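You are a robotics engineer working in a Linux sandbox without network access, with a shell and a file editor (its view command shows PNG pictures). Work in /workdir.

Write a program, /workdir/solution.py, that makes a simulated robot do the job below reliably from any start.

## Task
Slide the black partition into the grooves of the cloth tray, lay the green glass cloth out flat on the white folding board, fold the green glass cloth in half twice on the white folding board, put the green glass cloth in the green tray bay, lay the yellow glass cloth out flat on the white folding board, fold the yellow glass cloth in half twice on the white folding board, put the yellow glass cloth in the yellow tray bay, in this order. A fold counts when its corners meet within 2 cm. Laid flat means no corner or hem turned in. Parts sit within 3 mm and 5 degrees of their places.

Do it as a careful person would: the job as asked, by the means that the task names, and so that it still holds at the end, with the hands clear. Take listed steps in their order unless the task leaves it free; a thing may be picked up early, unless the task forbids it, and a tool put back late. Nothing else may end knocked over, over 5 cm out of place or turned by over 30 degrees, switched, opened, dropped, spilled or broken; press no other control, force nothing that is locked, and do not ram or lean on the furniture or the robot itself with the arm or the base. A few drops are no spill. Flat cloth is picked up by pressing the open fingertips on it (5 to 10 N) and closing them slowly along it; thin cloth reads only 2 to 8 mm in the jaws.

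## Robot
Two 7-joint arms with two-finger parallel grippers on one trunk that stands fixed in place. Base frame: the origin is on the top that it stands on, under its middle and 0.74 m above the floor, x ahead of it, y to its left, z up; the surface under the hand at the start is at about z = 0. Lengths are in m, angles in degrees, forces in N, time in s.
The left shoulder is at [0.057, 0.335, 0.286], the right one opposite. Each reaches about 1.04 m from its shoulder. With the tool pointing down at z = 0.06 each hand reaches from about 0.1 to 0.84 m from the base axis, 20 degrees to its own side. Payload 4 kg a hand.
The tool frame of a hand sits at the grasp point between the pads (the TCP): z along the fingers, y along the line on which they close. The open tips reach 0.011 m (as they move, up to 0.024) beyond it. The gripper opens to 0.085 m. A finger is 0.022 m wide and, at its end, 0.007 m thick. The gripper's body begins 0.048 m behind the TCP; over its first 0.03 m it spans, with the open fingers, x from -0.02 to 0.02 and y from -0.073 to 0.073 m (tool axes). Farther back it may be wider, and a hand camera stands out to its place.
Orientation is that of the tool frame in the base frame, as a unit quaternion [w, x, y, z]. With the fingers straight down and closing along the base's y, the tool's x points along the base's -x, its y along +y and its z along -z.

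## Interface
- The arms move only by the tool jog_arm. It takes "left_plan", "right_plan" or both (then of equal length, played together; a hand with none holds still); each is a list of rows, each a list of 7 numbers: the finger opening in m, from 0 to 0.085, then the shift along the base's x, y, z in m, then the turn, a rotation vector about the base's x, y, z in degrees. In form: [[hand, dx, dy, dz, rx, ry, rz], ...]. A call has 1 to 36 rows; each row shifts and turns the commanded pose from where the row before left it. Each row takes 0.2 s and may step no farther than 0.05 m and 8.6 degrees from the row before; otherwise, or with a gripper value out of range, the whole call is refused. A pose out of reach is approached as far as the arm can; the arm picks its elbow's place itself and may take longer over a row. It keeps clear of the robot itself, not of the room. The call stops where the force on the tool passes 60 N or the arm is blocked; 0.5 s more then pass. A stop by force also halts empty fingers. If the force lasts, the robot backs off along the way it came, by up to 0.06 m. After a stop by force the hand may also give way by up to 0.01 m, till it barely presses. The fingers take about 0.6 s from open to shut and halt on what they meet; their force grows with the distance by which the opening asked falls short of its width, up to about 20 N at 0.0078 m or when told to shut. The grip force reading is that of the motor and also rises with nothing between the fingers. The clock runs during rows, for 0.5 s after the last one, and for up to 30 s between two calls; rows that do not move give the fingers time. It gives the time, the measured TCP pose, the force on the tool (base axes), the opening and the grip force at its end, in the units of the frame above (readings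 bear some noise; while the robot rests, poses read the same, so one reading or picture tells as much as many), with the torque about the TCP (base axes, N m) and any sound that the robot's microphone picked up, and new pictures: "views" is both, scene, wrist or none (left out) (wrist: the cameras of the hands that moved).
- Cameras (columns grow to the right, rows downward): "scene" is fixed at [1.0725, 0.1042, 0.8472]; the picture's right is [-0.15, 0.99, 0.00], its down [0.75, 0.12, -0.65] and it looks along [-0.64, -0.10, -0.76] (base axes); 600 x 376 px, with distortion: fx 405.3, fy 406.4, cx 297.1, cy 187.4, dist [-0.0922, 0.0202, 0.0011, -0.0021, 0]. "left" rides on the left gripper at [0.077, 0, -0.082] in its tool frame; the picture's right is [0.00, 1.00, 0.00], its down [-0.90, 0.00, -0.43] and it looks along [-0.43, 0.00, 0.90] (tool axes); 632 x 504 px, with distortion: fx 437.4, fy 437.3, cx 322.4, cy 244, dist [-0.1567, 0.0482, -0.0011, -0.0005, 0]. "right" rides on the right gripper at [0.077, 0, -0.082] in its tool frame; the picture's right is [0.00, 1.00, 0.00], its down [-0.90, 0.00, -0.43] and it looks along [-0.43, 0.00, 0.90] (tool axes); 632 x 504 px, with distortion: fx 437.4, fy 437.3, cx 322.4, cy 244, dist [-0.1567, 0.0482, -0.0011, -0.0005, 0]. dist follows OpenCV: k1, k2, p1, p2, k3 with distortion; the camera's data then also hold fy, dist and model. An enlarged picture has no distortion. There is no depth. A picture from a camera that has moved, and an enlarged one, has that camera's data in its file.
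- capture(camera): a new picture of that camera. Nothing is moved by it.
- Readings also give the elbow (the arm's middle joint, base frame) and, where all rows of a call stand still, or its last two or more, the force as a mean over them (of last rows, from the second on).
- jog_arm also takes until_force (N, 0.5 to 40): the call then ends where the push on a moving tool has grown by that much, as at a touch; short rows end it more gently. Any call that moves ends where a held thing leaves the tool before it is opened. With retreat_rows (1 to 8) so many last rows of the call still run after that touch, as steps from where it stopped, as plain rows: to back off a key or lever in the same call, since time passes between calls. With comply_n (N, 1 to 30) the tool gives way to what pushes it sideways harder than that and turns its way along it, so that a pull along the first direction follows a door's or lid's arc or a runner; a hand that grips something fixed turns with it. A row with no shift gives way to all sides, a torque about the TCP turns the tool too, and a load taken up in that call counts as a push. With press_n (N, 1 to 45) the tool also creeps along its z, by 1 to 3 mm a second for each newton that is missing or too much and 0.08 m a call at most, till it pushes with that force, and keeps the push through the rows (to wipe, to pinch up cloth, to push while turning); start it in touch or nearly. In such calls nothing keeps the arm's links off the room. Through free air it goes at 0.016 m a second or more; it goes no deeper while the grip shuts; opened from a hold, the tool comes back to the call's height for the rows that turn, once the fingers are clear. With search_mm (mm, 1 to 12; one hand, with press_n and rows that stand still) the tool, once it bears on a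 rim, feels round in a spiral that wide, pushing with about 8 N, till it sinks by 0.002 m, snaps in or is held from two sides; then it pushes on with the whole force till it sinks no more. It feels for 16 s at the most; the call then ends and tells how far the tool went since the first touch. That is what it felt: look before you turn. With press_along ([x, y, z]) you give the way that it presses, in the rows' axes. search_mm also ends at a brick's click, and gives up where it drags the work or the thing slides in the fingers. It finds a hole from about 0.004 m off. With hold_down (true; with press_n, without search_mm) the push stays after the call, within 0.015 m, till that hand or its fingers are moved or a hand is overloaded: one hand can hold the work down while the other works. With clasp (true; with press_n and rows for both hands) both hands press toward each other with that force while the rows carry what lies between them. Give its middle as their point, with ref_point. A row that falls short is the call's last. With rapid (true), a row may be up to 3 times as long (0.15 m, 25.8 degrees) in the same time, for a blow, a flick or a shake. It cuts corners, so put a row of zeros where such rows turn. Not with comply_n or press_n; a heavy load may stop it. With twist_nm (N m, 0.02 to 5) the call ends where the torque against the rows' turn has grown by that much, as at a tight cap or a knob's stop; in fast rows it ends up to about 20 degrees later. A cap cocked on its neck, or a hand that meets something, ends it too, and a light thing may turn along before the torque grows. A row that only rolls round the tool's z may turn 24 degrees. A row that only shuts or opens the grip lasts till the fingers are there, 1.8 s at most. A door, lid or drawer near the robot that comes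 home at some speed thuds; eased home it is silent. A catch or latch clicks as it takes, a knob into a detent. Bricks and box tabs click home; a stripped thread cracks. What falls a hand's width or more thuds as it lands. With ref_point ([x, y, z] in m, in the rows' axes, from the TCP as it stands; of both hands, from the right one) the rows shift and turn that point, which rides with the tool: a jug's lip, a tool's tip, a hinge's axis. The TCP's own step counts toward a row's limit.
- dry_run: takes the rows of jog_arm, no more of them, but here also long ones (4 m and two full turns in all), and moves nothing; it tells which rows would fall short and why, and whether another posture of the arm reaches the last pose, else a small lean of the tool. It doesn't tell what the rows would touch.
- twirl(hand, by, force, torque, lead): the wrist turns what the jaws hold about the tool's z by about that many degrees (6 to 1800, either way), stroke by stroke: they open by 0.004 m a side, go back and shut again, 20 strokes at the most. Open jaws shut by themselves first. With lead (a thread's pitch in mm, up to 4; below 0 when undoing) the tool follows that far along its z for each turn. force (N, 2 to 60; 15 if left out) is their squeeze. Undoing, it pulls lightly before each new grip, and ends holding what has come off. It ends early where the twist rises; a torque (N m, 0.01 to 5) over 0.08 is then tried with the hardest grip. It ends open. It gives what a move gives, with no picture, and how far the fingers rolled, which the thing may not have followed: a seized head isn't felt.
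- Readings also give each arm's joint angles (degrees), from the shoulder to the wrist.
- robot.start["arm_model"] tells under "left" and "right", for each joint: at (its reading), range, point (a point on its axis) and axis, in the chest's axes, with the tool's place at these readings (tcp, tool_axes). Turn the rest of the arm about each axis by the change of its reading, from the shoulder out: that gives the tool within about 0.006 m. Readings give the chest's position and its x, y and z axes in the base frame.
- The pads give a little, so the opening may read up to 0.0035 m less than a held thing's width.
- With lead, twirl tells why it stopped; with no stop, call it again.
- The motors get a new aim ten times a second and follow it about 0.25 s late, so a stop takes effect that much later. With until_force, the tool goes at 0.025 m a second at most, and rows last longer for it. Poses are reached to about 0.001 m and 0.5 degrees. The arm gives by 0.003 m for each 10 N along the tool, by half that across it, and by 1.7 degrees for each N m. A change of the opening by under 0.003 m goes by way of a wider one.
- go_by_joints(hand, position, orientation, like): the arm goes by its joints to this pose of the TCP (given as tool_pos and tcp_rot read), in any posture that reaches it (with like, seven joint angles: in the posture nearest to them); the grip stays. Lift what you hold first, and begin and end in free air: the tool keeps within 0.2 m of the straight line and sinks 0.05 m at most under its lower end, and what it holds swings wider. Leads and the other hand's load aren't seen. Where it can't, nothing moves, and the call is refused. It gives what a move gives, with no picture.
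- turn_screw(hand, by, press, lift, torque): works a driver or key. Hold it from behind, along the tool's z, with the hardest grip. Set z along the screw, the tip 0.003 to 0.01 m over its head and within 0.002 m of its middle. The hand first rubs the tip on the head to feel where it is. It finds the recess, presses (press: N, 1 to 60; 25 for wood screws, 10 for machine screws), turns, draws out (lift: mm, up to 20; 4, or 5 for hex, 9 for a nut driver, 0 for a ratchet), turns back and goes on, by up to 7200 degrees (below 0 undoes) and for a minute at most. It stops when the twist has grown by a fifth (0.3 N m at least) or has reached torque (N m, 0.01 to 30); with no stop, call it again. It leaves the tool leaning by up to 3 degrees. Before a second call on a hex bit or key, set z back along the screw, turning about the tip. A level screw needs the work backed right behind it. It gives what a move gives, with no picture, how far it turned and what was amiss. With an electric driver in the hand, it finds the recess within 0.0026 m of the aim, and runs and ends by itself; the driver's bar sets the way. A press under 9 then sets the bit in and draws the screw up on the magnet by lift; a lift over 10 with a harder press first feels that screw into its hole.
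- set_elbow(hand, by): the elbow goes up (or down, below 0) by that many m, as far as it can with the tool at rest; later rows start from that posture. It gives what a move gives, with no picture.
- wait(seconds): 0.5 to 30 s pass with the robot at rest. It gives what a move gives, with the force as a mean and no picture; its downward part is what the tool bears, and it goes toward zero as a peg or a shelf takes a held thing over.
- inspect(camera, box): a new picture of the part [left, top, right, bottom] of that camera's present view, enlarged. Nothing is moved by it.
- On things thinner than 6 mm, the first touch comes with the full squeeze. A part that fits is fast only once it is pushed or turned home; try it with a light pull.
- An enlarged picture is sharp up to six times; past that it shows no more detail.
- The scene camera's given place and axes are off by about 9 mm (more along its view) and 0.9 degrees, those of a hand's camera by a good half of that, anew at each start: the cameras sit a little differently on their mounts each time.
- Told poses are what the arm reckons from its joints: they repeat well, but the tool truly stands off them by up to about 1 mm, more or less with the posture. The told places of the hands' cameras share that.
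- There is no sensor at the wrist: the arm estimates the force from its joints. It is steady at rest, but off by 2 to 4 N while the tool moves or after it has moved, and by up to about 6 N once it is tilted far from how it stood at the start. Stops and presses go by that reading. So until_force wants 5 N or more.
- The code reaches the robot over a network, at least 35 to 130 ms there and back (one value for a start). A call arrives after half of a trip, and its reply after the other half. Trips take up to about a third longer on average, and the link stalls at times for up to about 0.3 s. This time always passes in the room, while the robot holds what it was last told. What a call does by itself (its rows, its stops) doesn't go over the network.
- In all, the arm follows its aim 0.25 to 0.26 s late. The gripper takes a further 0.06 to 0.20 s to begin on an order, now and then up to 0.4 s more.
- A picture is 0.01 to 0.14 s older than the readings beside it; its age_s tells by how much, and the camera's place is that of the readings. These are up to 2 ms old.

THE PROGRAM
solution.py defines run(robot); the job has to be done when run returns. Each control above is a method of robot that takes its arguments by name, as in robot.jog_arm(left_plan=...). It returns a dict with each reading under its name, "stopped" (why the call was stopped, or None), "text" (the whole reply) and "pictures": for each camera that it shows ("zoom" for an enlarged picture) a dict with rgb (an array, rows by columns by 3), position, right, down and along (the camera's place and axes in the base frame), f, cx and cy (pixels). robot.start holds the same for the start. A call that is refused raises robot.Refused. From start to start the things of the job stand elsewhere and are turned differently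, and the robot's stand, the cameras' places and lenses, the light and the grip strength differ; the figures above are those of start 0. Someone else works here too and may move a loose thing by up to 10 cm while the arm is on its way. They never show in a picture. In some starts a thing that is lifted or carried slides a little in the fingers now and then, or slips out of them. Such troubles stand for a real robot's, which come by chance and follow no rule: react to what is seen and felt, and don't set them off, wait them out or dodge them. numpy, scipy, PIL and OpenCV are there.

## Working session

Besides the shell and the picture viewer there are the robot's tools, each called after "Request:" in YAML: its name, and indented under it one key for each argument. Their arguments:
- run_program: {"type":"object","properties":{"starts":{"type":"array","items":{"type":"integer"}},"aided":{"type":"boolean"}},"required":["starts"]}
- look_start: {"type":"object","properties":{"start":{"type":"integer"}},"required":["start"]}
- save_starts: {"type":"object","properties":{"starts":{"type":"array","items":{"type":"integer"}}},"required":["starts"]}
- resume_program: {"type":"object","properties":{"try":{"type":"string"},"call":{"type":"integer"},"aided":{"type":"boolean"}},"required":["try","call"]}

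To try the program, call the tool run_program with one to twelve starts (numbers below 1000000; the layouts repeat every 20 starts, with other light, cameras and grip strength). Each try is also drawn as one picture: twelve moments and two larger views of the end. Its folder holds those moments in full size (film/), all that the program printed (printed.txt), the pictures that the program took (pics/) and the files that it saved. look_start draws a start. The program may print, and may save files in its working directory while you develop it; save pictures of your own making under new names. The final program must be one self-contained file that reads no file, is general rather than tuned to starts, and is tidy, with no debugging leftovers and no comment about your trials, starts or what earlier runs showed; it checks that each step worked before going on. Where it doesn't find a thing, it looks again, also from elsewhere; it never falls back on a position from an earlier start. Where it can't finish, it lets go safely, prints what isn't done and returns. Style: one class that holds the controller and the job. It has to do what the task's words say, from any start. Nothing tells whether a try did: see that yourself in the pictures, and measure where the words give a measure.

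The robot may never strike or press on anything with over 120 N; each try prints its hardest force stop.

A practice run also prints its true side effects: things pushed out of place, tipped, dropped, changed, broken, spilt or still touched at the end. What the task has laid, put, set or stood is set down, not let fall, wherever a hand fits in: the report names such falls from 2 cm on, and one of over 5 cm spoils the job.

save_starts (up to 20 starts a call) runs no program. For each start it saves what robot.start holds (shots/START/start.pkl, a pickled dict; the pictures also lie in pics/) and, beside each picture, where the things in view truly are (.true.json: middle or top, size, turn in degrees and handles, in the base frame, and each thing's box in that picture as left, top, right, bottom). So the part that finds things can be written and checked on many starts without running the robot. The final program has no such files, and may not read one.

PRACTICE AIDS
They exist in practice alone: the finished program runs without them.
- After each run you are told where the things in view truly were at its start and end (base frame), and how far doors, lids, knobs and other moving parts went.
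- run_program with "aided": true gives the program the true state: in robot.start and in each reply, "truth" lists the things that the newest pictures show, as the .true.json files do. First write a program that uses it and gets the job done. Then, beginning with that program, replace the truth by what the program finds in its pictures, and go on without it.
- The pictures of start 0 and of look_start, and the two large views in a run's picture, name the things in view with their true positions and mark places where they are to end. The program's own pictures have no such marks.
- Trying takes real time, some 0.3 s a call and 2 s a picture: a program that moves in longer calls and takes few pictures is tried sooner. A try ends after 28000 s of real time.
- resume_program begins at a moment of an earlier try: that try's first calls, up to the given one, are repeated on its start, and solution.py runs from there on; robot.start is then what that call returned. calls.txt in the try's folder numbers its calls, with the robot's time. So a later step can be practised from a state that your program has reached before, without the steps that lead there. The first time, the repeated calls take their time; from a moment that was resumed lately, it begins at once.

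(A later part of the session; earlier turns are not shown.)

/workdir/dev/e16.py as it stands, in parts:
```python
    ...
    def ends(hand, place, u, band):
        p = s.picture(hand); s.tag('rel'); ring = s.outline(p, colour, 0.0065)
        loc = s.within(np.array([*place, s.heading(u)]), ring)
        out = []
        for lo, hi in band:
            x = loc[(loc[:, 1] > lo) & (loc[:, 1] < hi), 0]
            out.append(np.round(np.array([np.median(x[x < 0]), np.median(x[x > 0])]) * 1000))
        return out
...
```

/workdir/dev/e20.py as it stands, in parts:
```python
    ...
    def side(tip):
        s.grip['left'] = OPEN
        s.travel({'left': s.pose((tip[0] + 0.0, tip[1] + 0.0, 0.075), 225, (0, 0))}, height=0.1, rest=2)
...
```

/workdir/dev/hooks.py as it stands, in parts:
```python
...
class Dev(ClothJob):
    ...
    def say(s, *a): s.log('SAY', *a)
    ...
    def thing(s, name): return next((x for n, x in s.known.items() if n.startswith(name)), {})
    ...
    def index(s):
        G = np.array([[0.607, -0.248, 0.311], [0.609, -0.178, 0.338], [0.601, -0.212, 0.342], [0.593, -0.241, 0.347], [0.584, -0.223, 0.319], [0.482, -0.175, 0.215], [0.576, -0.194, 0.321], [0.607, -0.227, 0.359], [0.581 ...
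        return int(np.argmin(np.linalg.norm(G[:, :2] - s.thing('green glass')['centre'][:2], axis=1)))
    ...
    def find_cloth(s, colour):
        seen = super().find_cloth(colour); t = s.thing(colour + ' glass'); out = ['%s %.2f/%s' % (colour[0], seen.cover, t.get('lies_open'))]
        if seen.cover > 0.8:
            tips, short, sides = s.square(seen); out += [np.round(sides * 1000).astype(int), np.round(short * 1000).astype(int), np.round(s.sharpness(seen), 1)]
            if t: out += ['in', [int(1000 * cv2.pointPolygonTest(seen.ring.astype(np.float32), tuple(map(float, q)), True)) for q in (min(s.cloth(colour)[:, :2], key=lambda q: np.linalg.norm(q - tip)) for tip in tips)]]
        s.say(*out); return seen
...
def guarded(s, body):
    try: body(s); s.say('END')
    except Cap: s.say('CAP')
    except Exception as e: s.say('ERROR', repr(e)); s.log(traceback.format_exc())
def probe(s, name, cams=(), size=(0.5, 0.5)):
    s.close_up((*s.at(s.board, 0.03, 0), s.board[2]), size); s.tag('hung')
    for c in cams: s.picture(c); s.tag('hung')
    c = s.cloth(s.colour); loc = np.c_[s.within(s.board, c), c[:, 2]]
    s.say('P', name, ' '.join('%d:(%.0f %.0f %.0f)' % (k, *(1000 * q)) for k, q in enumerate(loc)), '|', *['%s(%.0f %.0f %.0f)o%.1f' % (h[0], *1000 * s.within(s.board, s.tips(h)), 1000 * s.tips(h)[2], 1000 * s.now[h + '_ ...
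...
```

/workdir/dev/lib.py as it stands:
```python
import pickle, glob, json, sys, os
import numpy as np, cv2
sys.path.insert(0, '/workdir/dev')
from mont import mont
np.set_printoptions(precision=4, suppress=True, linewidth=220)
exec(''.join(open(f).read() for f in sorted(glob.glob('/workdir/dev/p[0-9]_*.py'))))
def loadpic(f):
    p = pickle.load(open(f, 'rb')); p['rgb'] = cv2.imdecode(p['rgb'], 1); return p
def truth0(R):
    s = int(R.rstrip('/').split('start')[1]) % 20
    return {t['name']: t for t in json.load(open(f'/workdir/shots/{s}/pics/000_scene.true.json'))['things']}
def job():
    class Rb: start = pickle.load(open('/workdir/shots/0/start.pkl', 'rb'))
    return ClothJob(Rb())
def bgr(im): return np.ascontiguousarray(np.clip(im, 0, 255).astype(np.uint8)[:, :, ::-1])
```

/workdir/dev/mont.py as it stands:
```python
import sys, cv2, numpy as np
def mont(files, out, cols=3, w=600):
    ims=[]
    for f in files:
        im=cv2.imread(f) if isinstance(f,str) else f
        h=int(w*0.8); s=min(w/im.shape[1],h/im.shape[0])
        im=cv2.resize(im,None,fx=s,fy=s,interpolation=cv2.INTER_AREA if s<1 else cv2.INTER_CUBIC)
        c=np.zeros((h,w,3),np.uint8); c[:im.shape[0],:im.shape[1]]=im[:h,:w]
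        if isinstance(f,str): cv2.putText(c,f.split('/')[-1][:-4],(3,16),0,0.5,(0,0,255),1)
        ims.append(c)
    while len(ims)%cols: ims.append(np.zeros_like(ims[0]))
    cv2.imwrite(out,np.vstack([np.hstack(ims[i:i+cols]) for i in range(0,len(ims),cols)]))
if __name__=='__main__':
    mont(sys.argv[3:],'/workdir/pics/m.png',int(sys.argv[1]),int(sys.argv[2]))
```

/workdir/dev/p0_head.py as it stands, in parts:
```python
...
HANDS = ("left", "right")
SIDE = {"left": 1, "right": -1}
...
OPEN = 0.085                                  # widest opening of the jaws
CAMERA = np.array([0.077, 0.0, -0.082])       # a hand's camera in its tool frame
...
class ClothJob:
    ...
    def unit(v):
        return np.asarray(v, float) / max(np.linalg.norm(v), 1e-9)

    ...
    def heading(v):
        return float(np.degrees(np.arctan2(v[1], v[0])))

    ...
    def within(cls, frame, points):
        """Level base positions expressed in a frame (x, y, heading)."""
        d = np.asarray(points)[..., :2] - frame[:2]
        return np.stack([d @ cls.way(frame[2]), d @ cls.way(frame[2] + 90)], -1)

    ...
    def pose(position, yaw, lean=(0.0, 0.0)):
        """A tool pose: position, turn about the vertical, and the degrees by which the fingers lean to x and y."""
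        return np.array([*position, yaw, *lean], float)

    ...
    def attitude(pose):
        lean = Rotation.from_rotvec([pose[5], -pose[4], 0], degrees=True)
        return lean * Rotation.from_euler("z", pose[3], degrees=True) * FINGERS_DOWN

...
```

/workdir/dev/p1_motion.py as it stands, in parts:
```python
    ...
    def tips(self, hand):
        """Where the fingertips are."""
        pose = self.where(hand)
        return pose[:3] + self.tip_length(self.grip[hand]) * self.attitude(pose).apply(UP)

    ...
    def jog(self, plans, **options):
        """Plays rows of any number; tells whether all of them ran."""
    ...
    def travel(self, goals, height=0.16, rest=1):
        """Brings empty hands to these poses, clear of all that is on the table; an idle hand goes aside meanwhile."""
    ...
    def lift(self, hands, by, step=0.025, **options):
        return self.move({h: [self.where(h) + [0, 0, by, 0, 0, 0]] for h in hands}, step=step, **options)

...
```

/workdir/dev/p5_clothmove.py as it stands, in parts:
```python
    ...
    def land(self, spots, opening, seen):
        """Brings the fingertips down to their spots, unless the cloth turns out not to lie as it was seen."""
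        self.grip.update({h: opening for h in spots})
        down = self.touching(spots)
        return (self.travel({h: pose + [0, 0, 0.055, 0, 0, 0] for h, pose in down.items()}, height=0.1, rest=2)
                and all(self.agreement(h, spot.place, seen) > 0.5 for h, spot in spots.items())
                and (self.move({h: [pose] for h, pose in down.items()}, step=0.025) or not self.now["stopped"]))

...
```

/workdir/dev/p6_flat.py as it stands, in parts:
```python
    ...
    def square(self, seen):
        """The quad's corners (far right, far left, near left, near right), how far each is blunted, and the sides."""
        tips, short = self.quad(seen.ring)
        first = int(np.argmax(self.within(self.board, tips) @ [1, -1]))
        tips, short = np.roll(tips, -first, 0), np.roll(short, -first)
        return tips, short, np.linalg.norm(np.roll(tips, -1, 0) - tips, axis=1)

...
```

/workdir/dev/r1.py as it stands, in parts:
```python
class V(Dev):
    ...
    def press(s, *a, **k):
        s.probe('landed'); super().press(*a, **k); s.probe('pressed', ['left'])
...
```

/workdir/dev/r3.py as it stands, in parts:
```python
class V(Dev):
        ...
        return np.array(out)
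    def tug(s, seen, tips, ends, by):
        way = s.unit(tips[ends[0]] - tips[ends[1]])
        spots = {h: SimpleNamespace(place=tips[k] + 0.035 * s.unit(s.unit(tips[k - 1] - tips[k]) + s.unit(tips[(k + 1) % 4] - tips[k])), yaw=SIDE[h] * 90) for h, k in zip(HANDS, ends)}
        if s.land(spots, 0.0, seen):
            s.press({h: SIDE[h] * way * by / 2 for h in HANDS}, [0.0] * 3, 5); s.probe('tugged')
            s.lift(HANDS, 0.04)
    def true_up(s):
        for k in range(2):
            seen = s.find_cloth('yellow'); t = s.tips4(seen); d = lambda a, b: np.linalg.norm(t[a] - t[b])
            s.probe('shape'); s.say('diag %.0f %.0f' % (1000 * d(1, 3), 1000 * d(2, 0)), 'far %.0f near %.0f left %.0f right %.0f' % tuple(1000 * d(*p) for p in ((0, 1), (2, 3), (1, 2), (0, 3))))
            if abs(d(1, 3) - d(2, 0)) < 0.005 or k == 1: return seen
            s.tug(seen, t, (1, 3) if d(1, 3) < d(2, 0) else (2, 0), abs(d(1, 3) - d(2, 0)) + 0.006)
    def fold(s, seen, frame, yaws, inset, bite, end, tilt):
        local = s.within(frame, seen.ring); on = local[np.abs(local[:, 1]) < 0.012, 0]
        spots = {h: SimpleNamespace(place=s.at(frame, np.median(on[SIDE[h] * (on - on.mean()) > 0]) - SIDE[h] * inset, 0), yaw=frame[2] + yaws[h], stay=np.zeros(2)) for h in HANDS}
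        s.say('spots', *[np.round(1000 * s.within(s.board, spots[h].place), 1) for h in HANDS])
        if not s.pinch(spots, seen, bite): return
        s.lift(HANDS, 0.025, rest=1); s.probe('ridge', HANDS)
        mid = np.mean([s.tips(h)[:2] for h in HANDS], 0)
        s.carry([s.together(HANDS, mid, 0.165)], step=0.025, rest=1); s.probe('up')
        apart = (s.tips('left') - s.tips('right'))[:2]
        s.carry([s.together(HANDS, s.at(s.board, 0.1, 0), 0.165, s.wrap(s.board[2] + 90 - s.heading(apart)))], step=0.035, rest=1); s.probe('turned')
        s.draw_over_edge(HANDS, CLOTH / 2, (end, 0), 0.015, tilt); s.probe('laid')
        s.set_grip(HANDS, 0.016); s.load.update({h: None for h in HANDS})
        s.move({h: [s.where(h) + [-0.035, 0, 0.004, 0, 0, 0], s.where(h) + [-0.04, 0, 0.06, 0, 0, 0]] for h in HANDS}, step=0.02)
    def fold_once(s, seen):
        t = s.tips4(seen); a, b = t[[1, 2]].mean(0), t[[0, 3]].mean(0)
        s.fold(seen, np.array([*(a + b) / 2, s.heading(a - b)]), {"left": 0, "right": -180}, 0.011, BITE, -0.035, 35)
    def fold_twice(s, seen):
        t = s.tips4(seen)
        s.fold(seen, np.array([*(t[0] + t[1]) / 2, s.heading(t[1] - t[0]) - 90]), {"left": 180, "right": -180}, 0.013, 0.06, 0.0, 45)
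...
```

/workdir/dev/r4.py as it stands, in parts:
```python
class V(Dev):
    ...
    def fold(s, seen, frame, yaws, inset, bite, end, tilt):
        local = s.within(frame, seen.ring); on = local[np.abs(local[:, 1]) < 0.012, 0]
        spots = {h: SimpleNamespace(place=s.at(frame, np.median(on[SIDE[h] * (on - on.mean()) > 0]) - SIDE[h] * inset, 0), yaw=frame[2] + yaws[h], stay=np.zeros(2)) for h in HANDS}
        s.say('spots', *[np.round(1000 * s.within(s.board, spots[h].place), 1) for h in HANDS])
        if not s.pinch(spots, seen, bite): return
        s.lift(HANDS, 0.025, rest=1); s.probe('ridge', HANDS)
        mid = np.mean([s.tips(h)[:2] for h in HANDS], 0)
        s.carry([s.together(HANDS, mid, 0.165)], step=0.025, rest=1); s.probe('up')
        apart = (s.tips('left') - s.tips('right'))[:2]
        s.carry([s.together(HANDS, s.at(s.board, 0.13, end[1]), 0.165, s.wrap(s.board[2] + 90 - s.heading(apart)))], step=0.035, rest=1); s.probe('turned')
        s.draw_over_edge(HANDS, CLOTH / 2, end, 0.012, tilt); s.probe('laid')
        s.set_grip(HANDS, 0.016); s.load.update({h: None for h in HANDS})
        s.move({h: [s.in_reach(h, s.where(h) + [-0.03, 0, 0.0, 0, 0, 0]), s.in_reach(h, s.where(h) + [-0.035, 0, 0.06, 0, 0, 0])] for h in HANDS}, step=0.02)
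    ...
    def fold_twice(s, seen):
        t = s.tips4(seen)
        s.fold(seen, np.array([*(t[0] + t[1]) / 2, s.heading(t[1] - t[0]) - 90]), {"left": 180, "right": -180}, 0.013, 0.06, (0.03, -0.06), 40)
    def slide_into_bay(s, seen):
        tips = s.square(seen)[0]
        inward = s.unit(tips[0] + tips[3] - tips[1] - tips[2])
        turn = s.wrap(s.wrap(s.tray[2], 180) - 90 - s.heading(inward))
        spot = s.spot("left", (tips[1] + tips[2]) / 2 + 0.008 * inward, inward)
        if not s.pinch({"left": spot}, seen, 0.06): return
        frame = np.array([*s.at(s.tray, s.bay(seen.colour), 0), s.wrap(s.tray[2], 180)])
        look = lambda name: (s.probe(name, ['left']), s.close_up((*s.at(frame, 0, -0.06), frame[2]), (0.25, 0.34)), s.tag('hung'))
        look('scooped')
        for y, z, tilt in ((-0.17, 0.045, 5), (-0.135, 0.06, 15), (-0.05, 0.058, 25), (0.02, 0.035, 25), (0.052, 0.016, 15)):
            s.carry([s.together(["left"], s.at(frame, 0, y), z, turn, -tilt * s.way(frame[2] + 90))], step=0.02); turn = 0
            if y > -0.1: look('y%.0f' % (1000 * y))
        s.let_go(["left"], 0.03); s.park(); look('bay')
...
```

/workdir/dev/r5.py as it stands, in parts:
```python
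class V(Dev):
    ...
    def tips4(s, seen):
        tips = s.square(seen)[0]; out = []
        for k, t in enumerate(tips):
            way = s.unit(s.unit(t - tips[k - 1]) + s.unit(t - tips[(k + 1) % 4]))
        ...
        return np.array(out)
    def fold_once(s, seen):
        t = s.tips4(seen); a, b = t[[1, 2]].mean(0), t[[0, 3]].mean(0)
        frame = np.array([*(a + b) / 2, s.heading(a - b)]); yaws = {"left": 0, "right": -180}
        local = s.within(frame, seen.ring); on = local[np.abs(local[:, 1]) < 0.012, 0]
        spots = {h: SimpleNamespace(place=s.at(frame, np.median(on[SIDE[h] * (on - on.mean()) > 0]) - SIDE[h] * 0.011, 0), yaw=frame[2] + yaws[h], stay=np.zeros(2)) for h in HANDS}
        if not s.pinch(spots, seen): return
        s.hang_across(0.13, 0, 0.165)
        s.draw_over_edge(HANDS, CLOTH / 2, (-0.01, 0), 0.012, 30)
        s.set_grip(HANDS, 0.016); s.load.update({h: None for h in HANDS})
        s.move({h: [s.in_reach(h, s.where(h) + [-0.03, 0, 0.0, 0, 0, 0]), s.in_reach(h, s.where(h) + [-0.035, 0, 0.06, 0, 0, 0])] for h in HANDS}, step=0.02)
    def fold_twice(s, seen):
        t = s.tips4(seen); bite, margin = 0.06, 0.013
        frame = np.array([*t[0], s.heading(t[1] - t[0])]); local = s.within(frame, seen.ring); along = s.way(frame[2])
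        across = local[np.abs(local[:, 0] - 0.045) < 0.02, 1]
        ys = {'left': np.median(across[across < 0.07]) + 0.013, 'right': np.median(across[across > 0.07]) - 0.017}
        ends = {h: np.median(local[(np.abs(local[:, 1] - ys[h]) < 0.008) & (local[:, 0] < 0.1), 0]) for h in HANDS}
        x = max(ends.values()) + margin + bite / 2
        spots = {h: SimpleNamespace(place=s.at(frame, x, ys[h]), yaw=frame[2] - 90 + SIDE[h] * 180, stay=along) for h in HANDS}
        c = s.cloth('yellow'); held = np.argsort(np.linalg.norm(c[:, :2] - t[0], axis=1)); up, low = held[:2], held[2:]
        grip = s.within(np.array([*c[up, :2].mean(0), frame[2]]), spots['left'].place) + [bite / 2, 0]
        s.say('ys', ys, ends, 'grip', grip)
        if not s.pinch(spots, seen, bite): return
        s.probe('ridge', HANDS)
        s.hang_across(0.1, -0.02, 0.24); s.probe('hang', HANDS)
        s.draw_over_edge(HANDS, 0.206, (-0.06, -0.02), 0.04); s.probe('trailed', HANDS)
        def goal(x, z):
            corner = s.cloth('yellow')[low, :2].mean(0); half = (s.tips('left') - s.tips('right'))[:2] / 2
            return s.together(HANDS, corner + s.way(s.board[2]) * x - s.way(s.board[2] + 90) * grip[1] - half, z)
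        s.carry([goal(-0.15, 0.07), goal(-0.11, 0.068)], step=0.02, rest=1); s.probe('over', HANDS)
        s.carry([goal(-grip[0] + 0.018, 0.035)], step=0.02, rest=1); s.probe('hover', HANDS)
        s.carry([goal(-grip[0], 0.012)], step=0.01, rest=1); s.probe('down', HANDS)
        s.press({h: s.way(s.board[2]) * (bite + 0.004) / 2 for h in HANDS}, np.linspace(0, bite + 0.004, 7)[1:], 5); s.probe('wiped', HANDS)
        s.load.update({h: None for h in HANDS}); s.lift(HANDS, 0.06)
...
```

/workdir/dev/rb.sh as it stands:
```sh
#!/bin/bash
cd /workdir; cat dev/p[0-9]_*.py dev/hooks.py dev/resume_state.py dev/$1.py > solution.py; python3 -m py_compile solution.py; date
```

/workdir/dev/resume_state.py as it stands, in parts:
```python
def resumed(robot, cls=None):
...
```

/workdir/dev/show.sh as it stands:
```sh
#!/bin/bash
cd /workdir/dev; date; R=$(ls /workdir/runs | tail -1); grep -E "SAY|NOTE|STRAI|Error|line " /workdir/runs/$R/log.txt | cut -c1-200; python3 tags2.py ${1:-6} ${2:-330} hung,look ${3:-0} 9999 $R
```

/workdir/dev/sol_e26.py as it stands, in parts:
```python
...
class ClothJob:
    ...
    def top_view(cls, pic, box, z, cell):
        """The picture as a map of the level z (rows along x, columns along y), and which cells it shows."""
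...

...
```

View /workdir/pics/m.png

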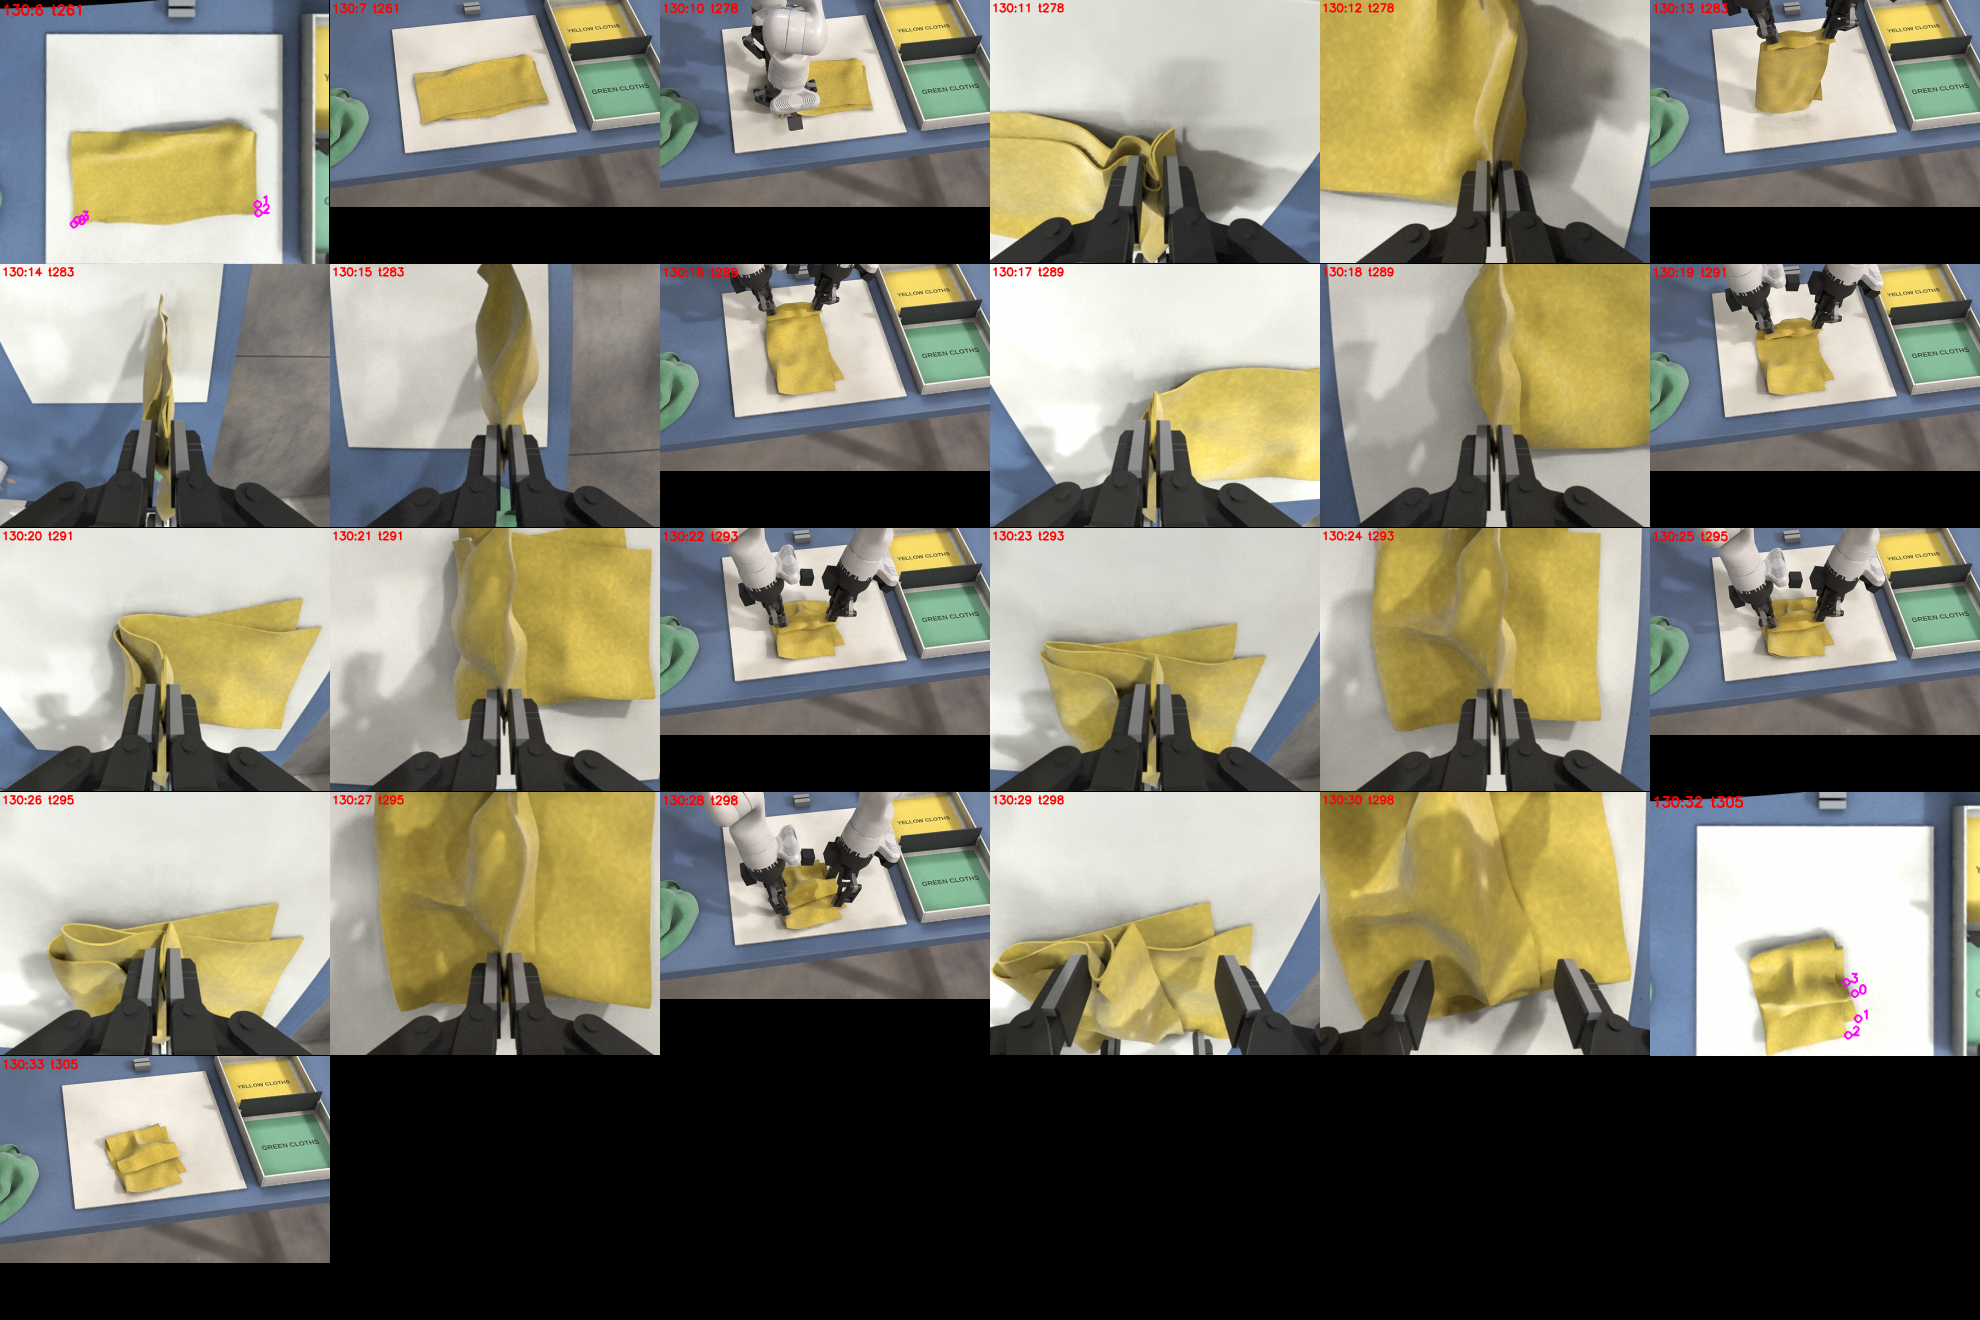

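```bash
cd /workdir/dev && python3 - <<'E'
s = open('r5.py').read()
s = s[:s.index('    def fold_twice')].replace("(-0.01, 0), 0.012, 30", "(0.015, 0), 0.012, 30")
s += '''    def side(s, name):
        s.grip['right'] = OPEN; p = s.pose((0, 0, 0), -90, (0, 35)); p[:3] = s.at(s.board, 0.02, -0.3, 0.16) - s.attitude(p).apply(CAMERA)
        s.travel({'right': p}, rest=2); s.probe(name, ['right']); s.say('top', s.thing('yellow glass')['top_z'], s.thing('yellow glass')['centre'])
    def iron(s, seen):
        t = s.tips4(seen); frame = np.array([*(t[0] + t[1]) / 2, s.heading(t[1] - t[0])]); local = s.within(frame, seen.ring)
        at = lambda x: s.at(frame, x, np.median(local[(np.abs(local[:, 0] - x) < 0.015) & (local[:, 1] > 0.07), 1]) - 0.006)
        spots = {h: SimpleNamespace(place=at(SIDE[h] * 0.03), yaw=SIDE[h] * 180) for h in HANDS}
        s.land(spots, 0.0, seen)
        s.press({h: at(SIDE[h] * 0.115) - spots[h].place for h in HANDS}, [0.0] * 12, 8); s.probe('ironed'); s.lift(HANDS, 0.05)
def body(s):
    seen = s.find_cloth('yellow'); s.fold_once(seen)
    seen = s.find_cloth('yellow'); s.side('fold1'); s.iron(seen)
    seen = s.find_cloth('yellow'); s.side('after')
    s.now = s.robot.wait(seconds=5); s.side('later')
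def run(robot):
    s = resumed(robot, V); guarded(s, body)
'''
open('r6.py', 'w').write(s)
E
./rb.sh r6
```

```text
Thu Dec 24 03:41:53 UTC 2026
```

Request:
resume_program:
  try: "038_start130"
  call: 137
  aided: true

```text
start 130: the program ran to its end; ended at 303 s after 45 calls; force stops 0; side effects: cloth green is still touched; picture: runs/045_start130/film.png
truly, at the start (base frame, m): partition middle [0.27, 0.13, 0.03], turned 90.0 degrees; green glass cloth middle [0.563, -0.243, 0.016], its own corners [[0.557, -0.265, 0.001], [0.67, -0.226, 0.001], [0.556, -0.242, 0.003], [0.548, -0.232, 0.003]], 35% lying open; white folding board top [0.485, 0.105, 0.005], turned 90.0 degrees; green tray bay top [0.564, 0.415, 0.004], turned 90.0 degrees; yellow glass cloth middle [0.297, -0.211, 0.014], its own corners [[0.212, -0.188, 0.003], [0.322, -0.142, 0.001], [0.221, -0.256, 0.001], [0.202, -0.173, 0.001]], 30% lying open; yellow tray bay top [0.376, 0.415, 0.004], turned 90.0 degrees; cloth tray middle [0.47, 0.415, 0.018], turned 90.0 degrees
truly, at the end (base frame, m): partition middle [0.47, 0.416, 0.034], turned 90.0 degrees; green glass cloth middle [0.563, -0.243, 0.015], its own corners [[0.557, -0.265, 0.001], [0.669, -0.223, 0.001], [0.556, -0.242, 0.003], [0.547, -0.231, 0.003]], 35% lying open; white folding board top [0.485, 0.105, 0.005], turned 90.0 degrees; green tray bay top [0.564, 0.415, 0.004], turned 90.0 degrees; yellow glass cloth middle [0.547, 0.181, 0.008], its own corners [[0.609, 0.033, 0.007], [0.613, 0.312, 0.005], [0.615, 0.314, 0.002], [0.605, 0.044, 0.006]], 50% lying open; yellow tray bay top [0.376, 0.415, 0.004], turned 90.0 degrees; cloth tray middle [0.47, 0.415, 0.018], turned 90.0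 degrees; box of nitrile gloves middle [0.02, 0.52, 0.033], turned 85.0 degrees
```

```bash
/workdir/dev/show.sh 4 480 250
```

```text
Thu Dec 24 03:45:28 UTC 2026
[4 t=231.8] SAY y 0.98/1.0 [270 276 271 274] [1 1 1 3] [0.6 1.  1.  1. ] in [-4, -4, -4, -1]
[39 t=246.6] SAY pinch l2.4 r2.7
[76 t=260.4] STRAIGHTEN go_ r
[80 t=266.8] SAY y 0.49/0.54
[94 t=269.9] STRAIGHTEN go_ l
[97 t=274.4] SAY P fold1 0:(137 -146 7) 1:(131 134 12) 2:(135 138 8) 3:(132 -135 6) | r(20 -310 39)o85.2
[97 t=274.4] SAY top 0.022 [0.554, 0.104, 0.008]
[124 t=283.7] SAY P ironed 0:(125 -73 7) 1:(128 207 6) 2:(131 209 3) 3:(121 -62 6) | l(9 103 7)o0.0 r(10 -118 8)o0.0
[139 t=291.4] SAY y 0.47/0.5
[145 t=294.4] SAY P after 0:(124 -71 7) 1:(128 208 5) 2:(130 210 2) 3:(120 -60 6) | r(20 -311 40)o85.2
[145 t=294.4] SAY top 0.026 [0.547, 0.181, 0.008]
[166 t=302.3] SAY P later 0:(124 -71 7) 1:(128 208 5) 2:(130 210 2) 3:(120 -60 6) | r(20 -309 39)o85.2
[166 t=302.3] SAY top 0.026 [0.547, 0.181, 0.008]
[166 t=302.3] SAY END
```

View /workdir/pics/m.png

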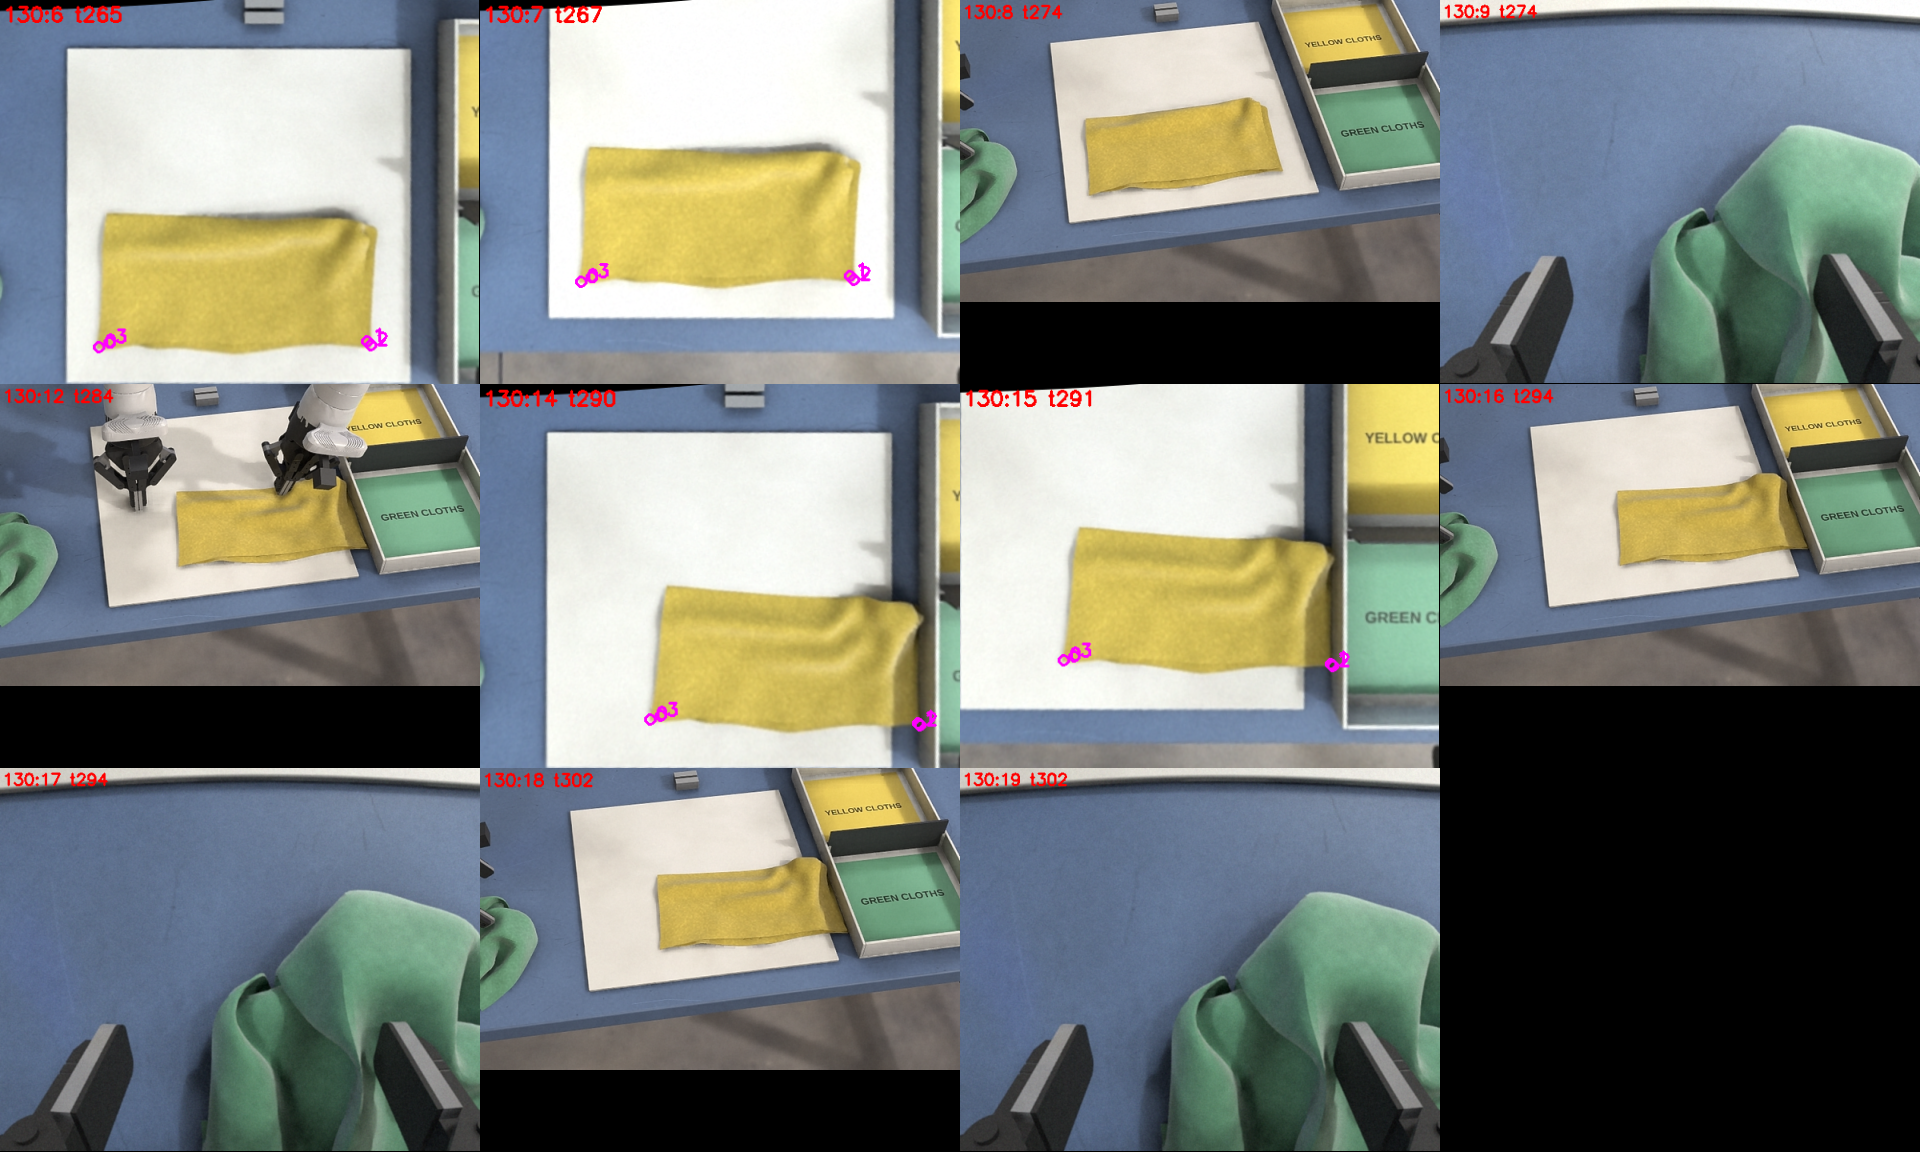

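```bash
cd /workdir/dev && python3 - <<'E'
from lib import *
J = job(); ims = []
for n, yc in ((7, 0.0), (15, 0.07)):
    p = loadpic('/workdir/runs/045_start130/p%03d.pkl' % n); c = J.at(p['board'], 0.06, yc)
    im = bgr(J.top_view(p, (c[0] - 0.1, c[0] + 0.1, c[1] - 0.17, c[1] + 0.17), 0.007, 0.00036)[0])
    g = cv2.cvtColor(im, cv2.COLOR_BGR2GRAY).astype(float); m = np.median(g[200:400, 300:600])
    ims.append(cv2.cvtColor(np.uint8(np.clip(128 + 4 * (cv2.GaussianBlur(g, (0, 0), 2) - m), 0, 255)), cv2.COLOR_GRAY2BGR))
for n in (8, 16):
    ims.append(bgr(loadpic('/workdir/runs/045_start130/p%03d.pkl' % n)['rgb']))
mont(ims, '/workdir/pics/m.png', 2, 900)
E
```

```text
(no output)
```

View /workdir/pics/m.png

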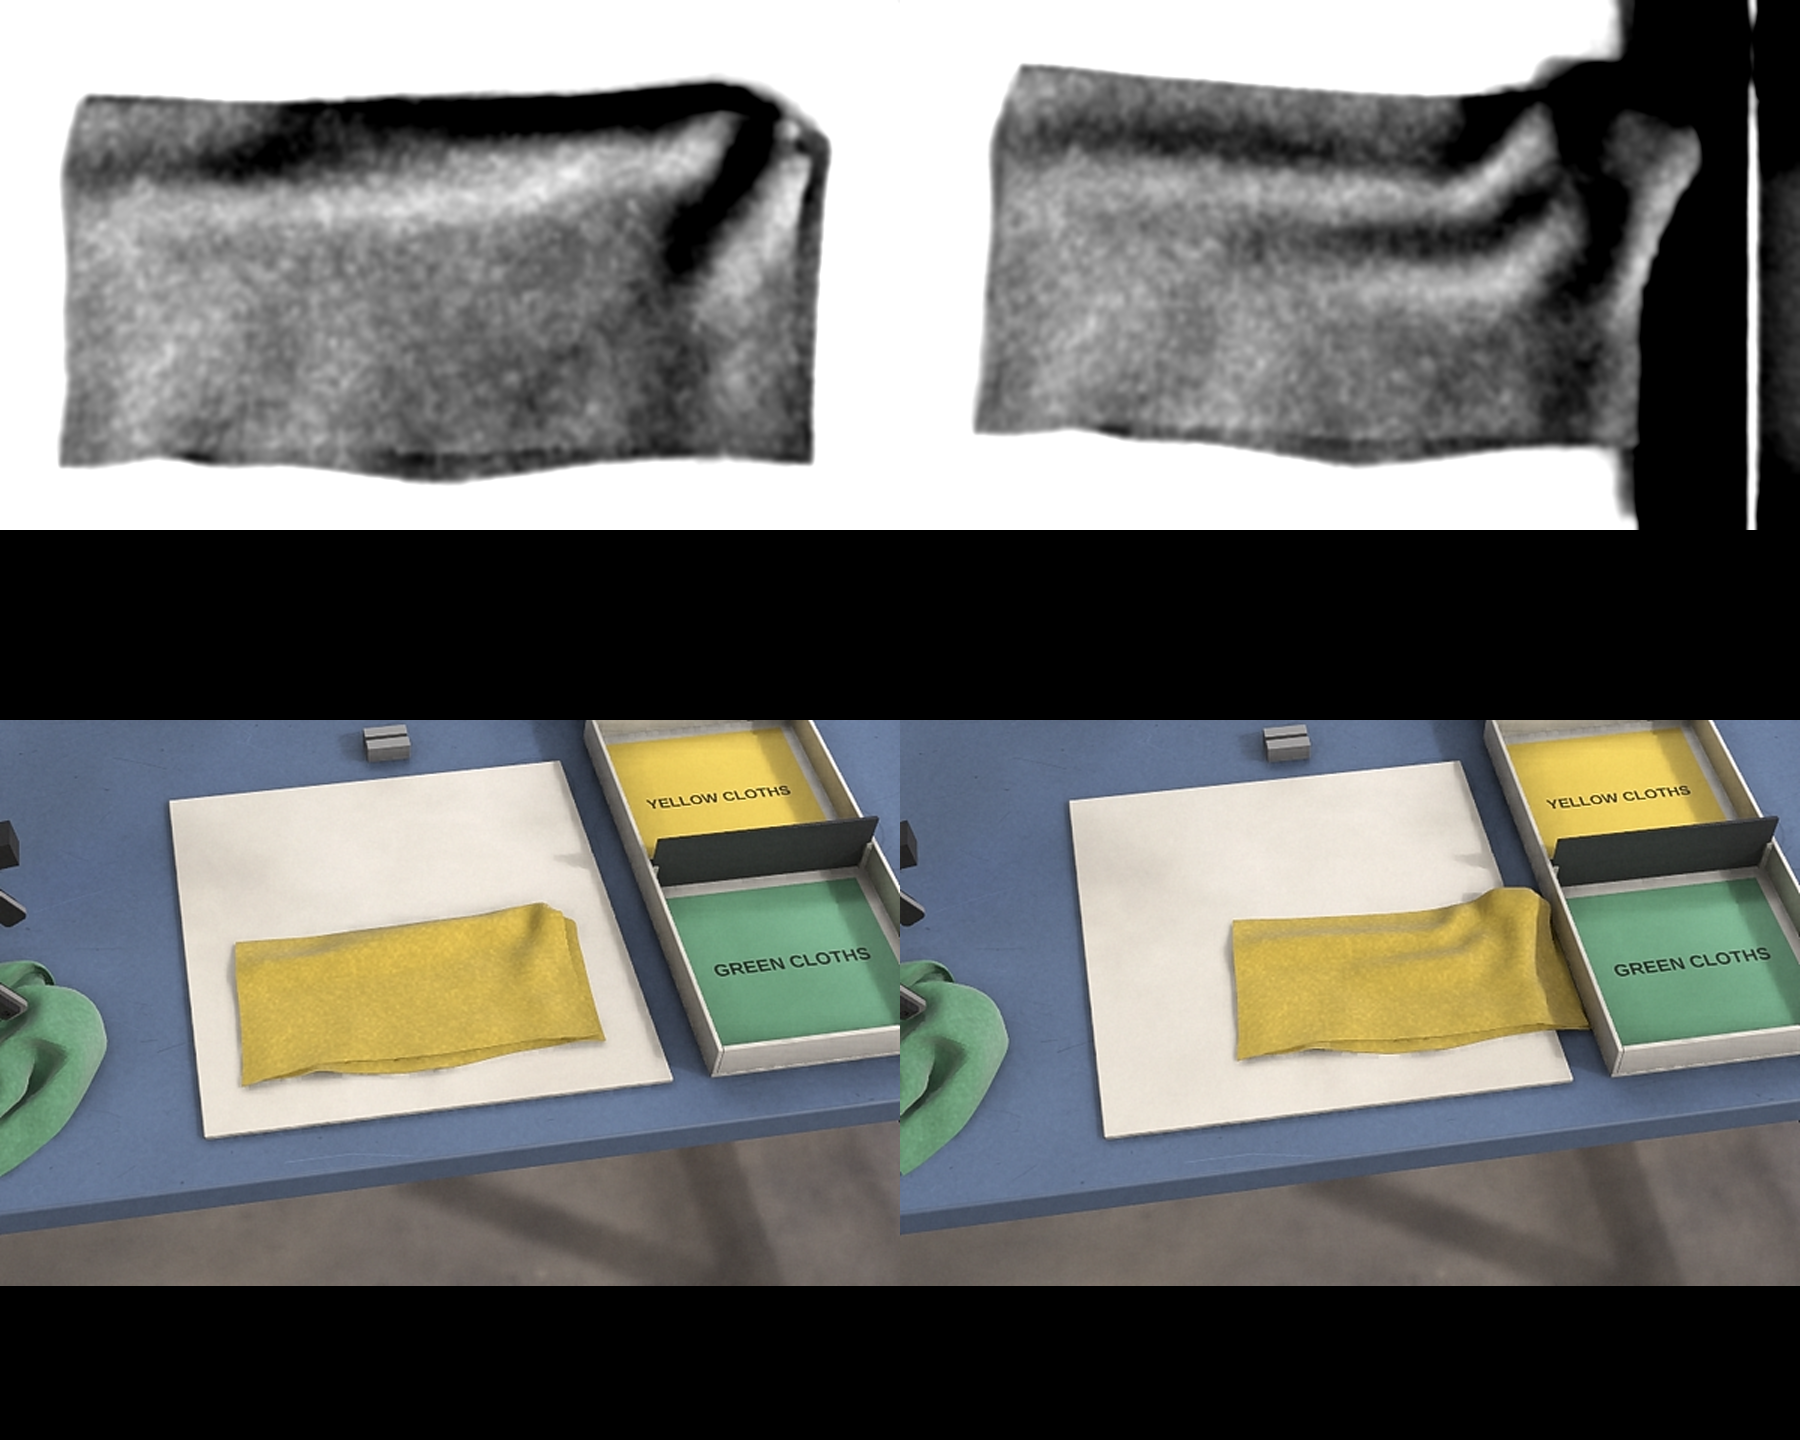

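```bash
cd /workdir/dev && python3 - <<'E'
s = open('r4.py').read()
s = s[:s.index('    def slide_into_bay')]
s = s.replace("s.lift(HANDS, 0.025, rest=1); s.probe('ridge', HANDS)", "s.lift(HANDS, 0.025, rest=1); s.probe('ridge', HANDS if bite > 0.053 else ())").replace("0.013, 0.06, (0.03, -0.06), 40", "0.013, 0.058, (0.02, -0.06), 40")
s += '''    def tug(s, seen, tips, ends, by):
        way = s.unit(tips[ends[0]] - tips[ends[1]])
        spots = {h: SimpleNamespace(place=tips[k] + 0.035 * s.unit(s.unit(tips[k - 1] - tips[k]) + s.unit(tips[(k + 1) % 4] - tips[k])), yaw=SIDE[h] * 90) for h, k in zip(HANDS, ends)}
        if s.land(spots, 0.0, seen):
            s.press({h: SIDE[h] * way * by / 2 for h in HANDS}, [0.0] * 4, 10); s.probe('tugged')
            s.lift(HANDS, 0.04)
    def iron(s, seen):
        t = s.tips4(seen); frame = np.array([*(t[0] + t[1]) / 2, s.heading(t[1] - t[0])]); local = s.within(frame, seen.ring)
        y = np.median(local[(np.abs(local[:, 0]) < 0.1) & (local[:, 1] > 0.07), 1]) - 0.005
        spots = {'right': SimpleNamespace(place=s.at(frame, -0.118, y), yaw=-90), 'left': SimpleNamespace(place=s.at(frame, -0.062, y), yaw=90)}
        for h in HANDS: spots[h].yaw = SIDE[h] * 180
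        s.land(spots, 0.0, seen)
        s.jog({'right': [[0] * 7] * 5}, press_n=14, hold_down=True); s.pressed['right'] = 14
        s.press({'left': s.at(frame, 0.135, y) - spots['left'].place}, [0.0] * 16, 6); s.probe('ironed'); s.lift(HANDS, 0.05)
    def stamp(s, seen):
        t = s.square(seen)[0]; way = s.unit(t[2] - t[3]); mid = (t[2] + t[3]) / 2 + 0.006 * s.unit(t.mean(0) - (t[2] + t[3]) / 2)
        spot = s.spot('left', mid, way, stay=False)
        for opening in (0.085, 0.025):
            s.land({'left': spot}, opening, seen); s.press({'left': np.zeros(2)}, [opening] * 2, 14); s.lift(['left'], 0.04)
def body(s):
    seen = s.find_cloth('yellow'); t = s.tips4(seen); d = lambda a, b: np.linalg.norm(t[a] - t[b])
    s.tug(seen, t, (1, 3) if d(1, 3) < d(2, 0) else (2, 0), abs(d(1, 3) - d(2, 0)) + 0.015)
    seen = s.find_cloth('yellow'); s.probe('flat'); s.fold_once(seen)
    seen = s.find_cloth('yellow'); s.probe('fold1'); s.iron(seen)
    seen = s.find_cloth('yellow'); s.probe('strip'); s.fold_twice(seen)
    seen = s.find_cloth('yellow'); s.probe('fold2'); s.stamp(seen)
    seen = s.find_cloth('yellow'); s.probe('stamped'); s.say(s.thing('yellow glass')['top_z'])
def run(robot):
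    s = resumed(robot, V); guarded(s, body)
'''
open('r7.py', 'w').write(s)
E
./rb.sh r7
```

```text
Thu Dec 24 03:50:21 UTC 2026
```

Request:
resume_program:
  try: "038_start130"
  call: 137
  aided: true

```text
start 130: the program ran to its end; ended at 369 s after 97 calls; force stops 0; side effects: none; picture: runs/046_start130/film.png
truly, at the start (base frame, m): partition middle [0.27, 0.13, 0.03], turned 90.0 degrees; green glass cloth middle [0.563, -0.243, 0.016], its own corners [[0.557, -0.265, 0.001], [0.67, -0.226, 0.001], [0.556, -0.242, 0.003], [0.548, -0.232, 0.003]], 35% lying open; white folding board top [0.485, 0.105, 0.005], turned 90.0 degrees; green tray bay top [0.564, 0.415, 0.004], turned 90.0 degrees; yellow glass cloth middle [0.297, -0.211, 0.014], its own corners [[0.212, -0.188, 0.003], [0.322, -0.142, 0.001], [0.221, -0.256, 0.001], [0.202, -0.173, 0.001]], 30% lying open; yellow tray bay top [0.376, 0.415, 0.004], turned 90.0 degrees; cloth tray middle [0.47, 0.415, 0.018], turned 90.0 degrees
truly, at the end (base frame, m): partition middle [0.47, 0.416, 0.034], turned 90.0 degrees; green glass cloth middle [0.563, -0.243, 0.016], its own corners [[0.557, -0.265, 0.001], [0.67, -0.226, 0.001], [0.556, -0.242, 0.003], [0.548, -0.232, 0.003]], 35% lying open; white folding board top [0.485, 0.105, 0.005], turned 90.0 degrees; green tray bay top [0.564, 0.415, 0.004], turned 90.0 degrees; yellow glass cloth middle [0.539, 0.031, 0.01], its own corners [[0.615, 0.084, 0.016], [0.613, 0.09, 0.006], [0.618, 0.084, 0.006], [0.615, 0.071, 0.011]], 28% lying open; yellow tray bay top [0.376, 0.415, 0.004], turned 90.0 degrees
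```

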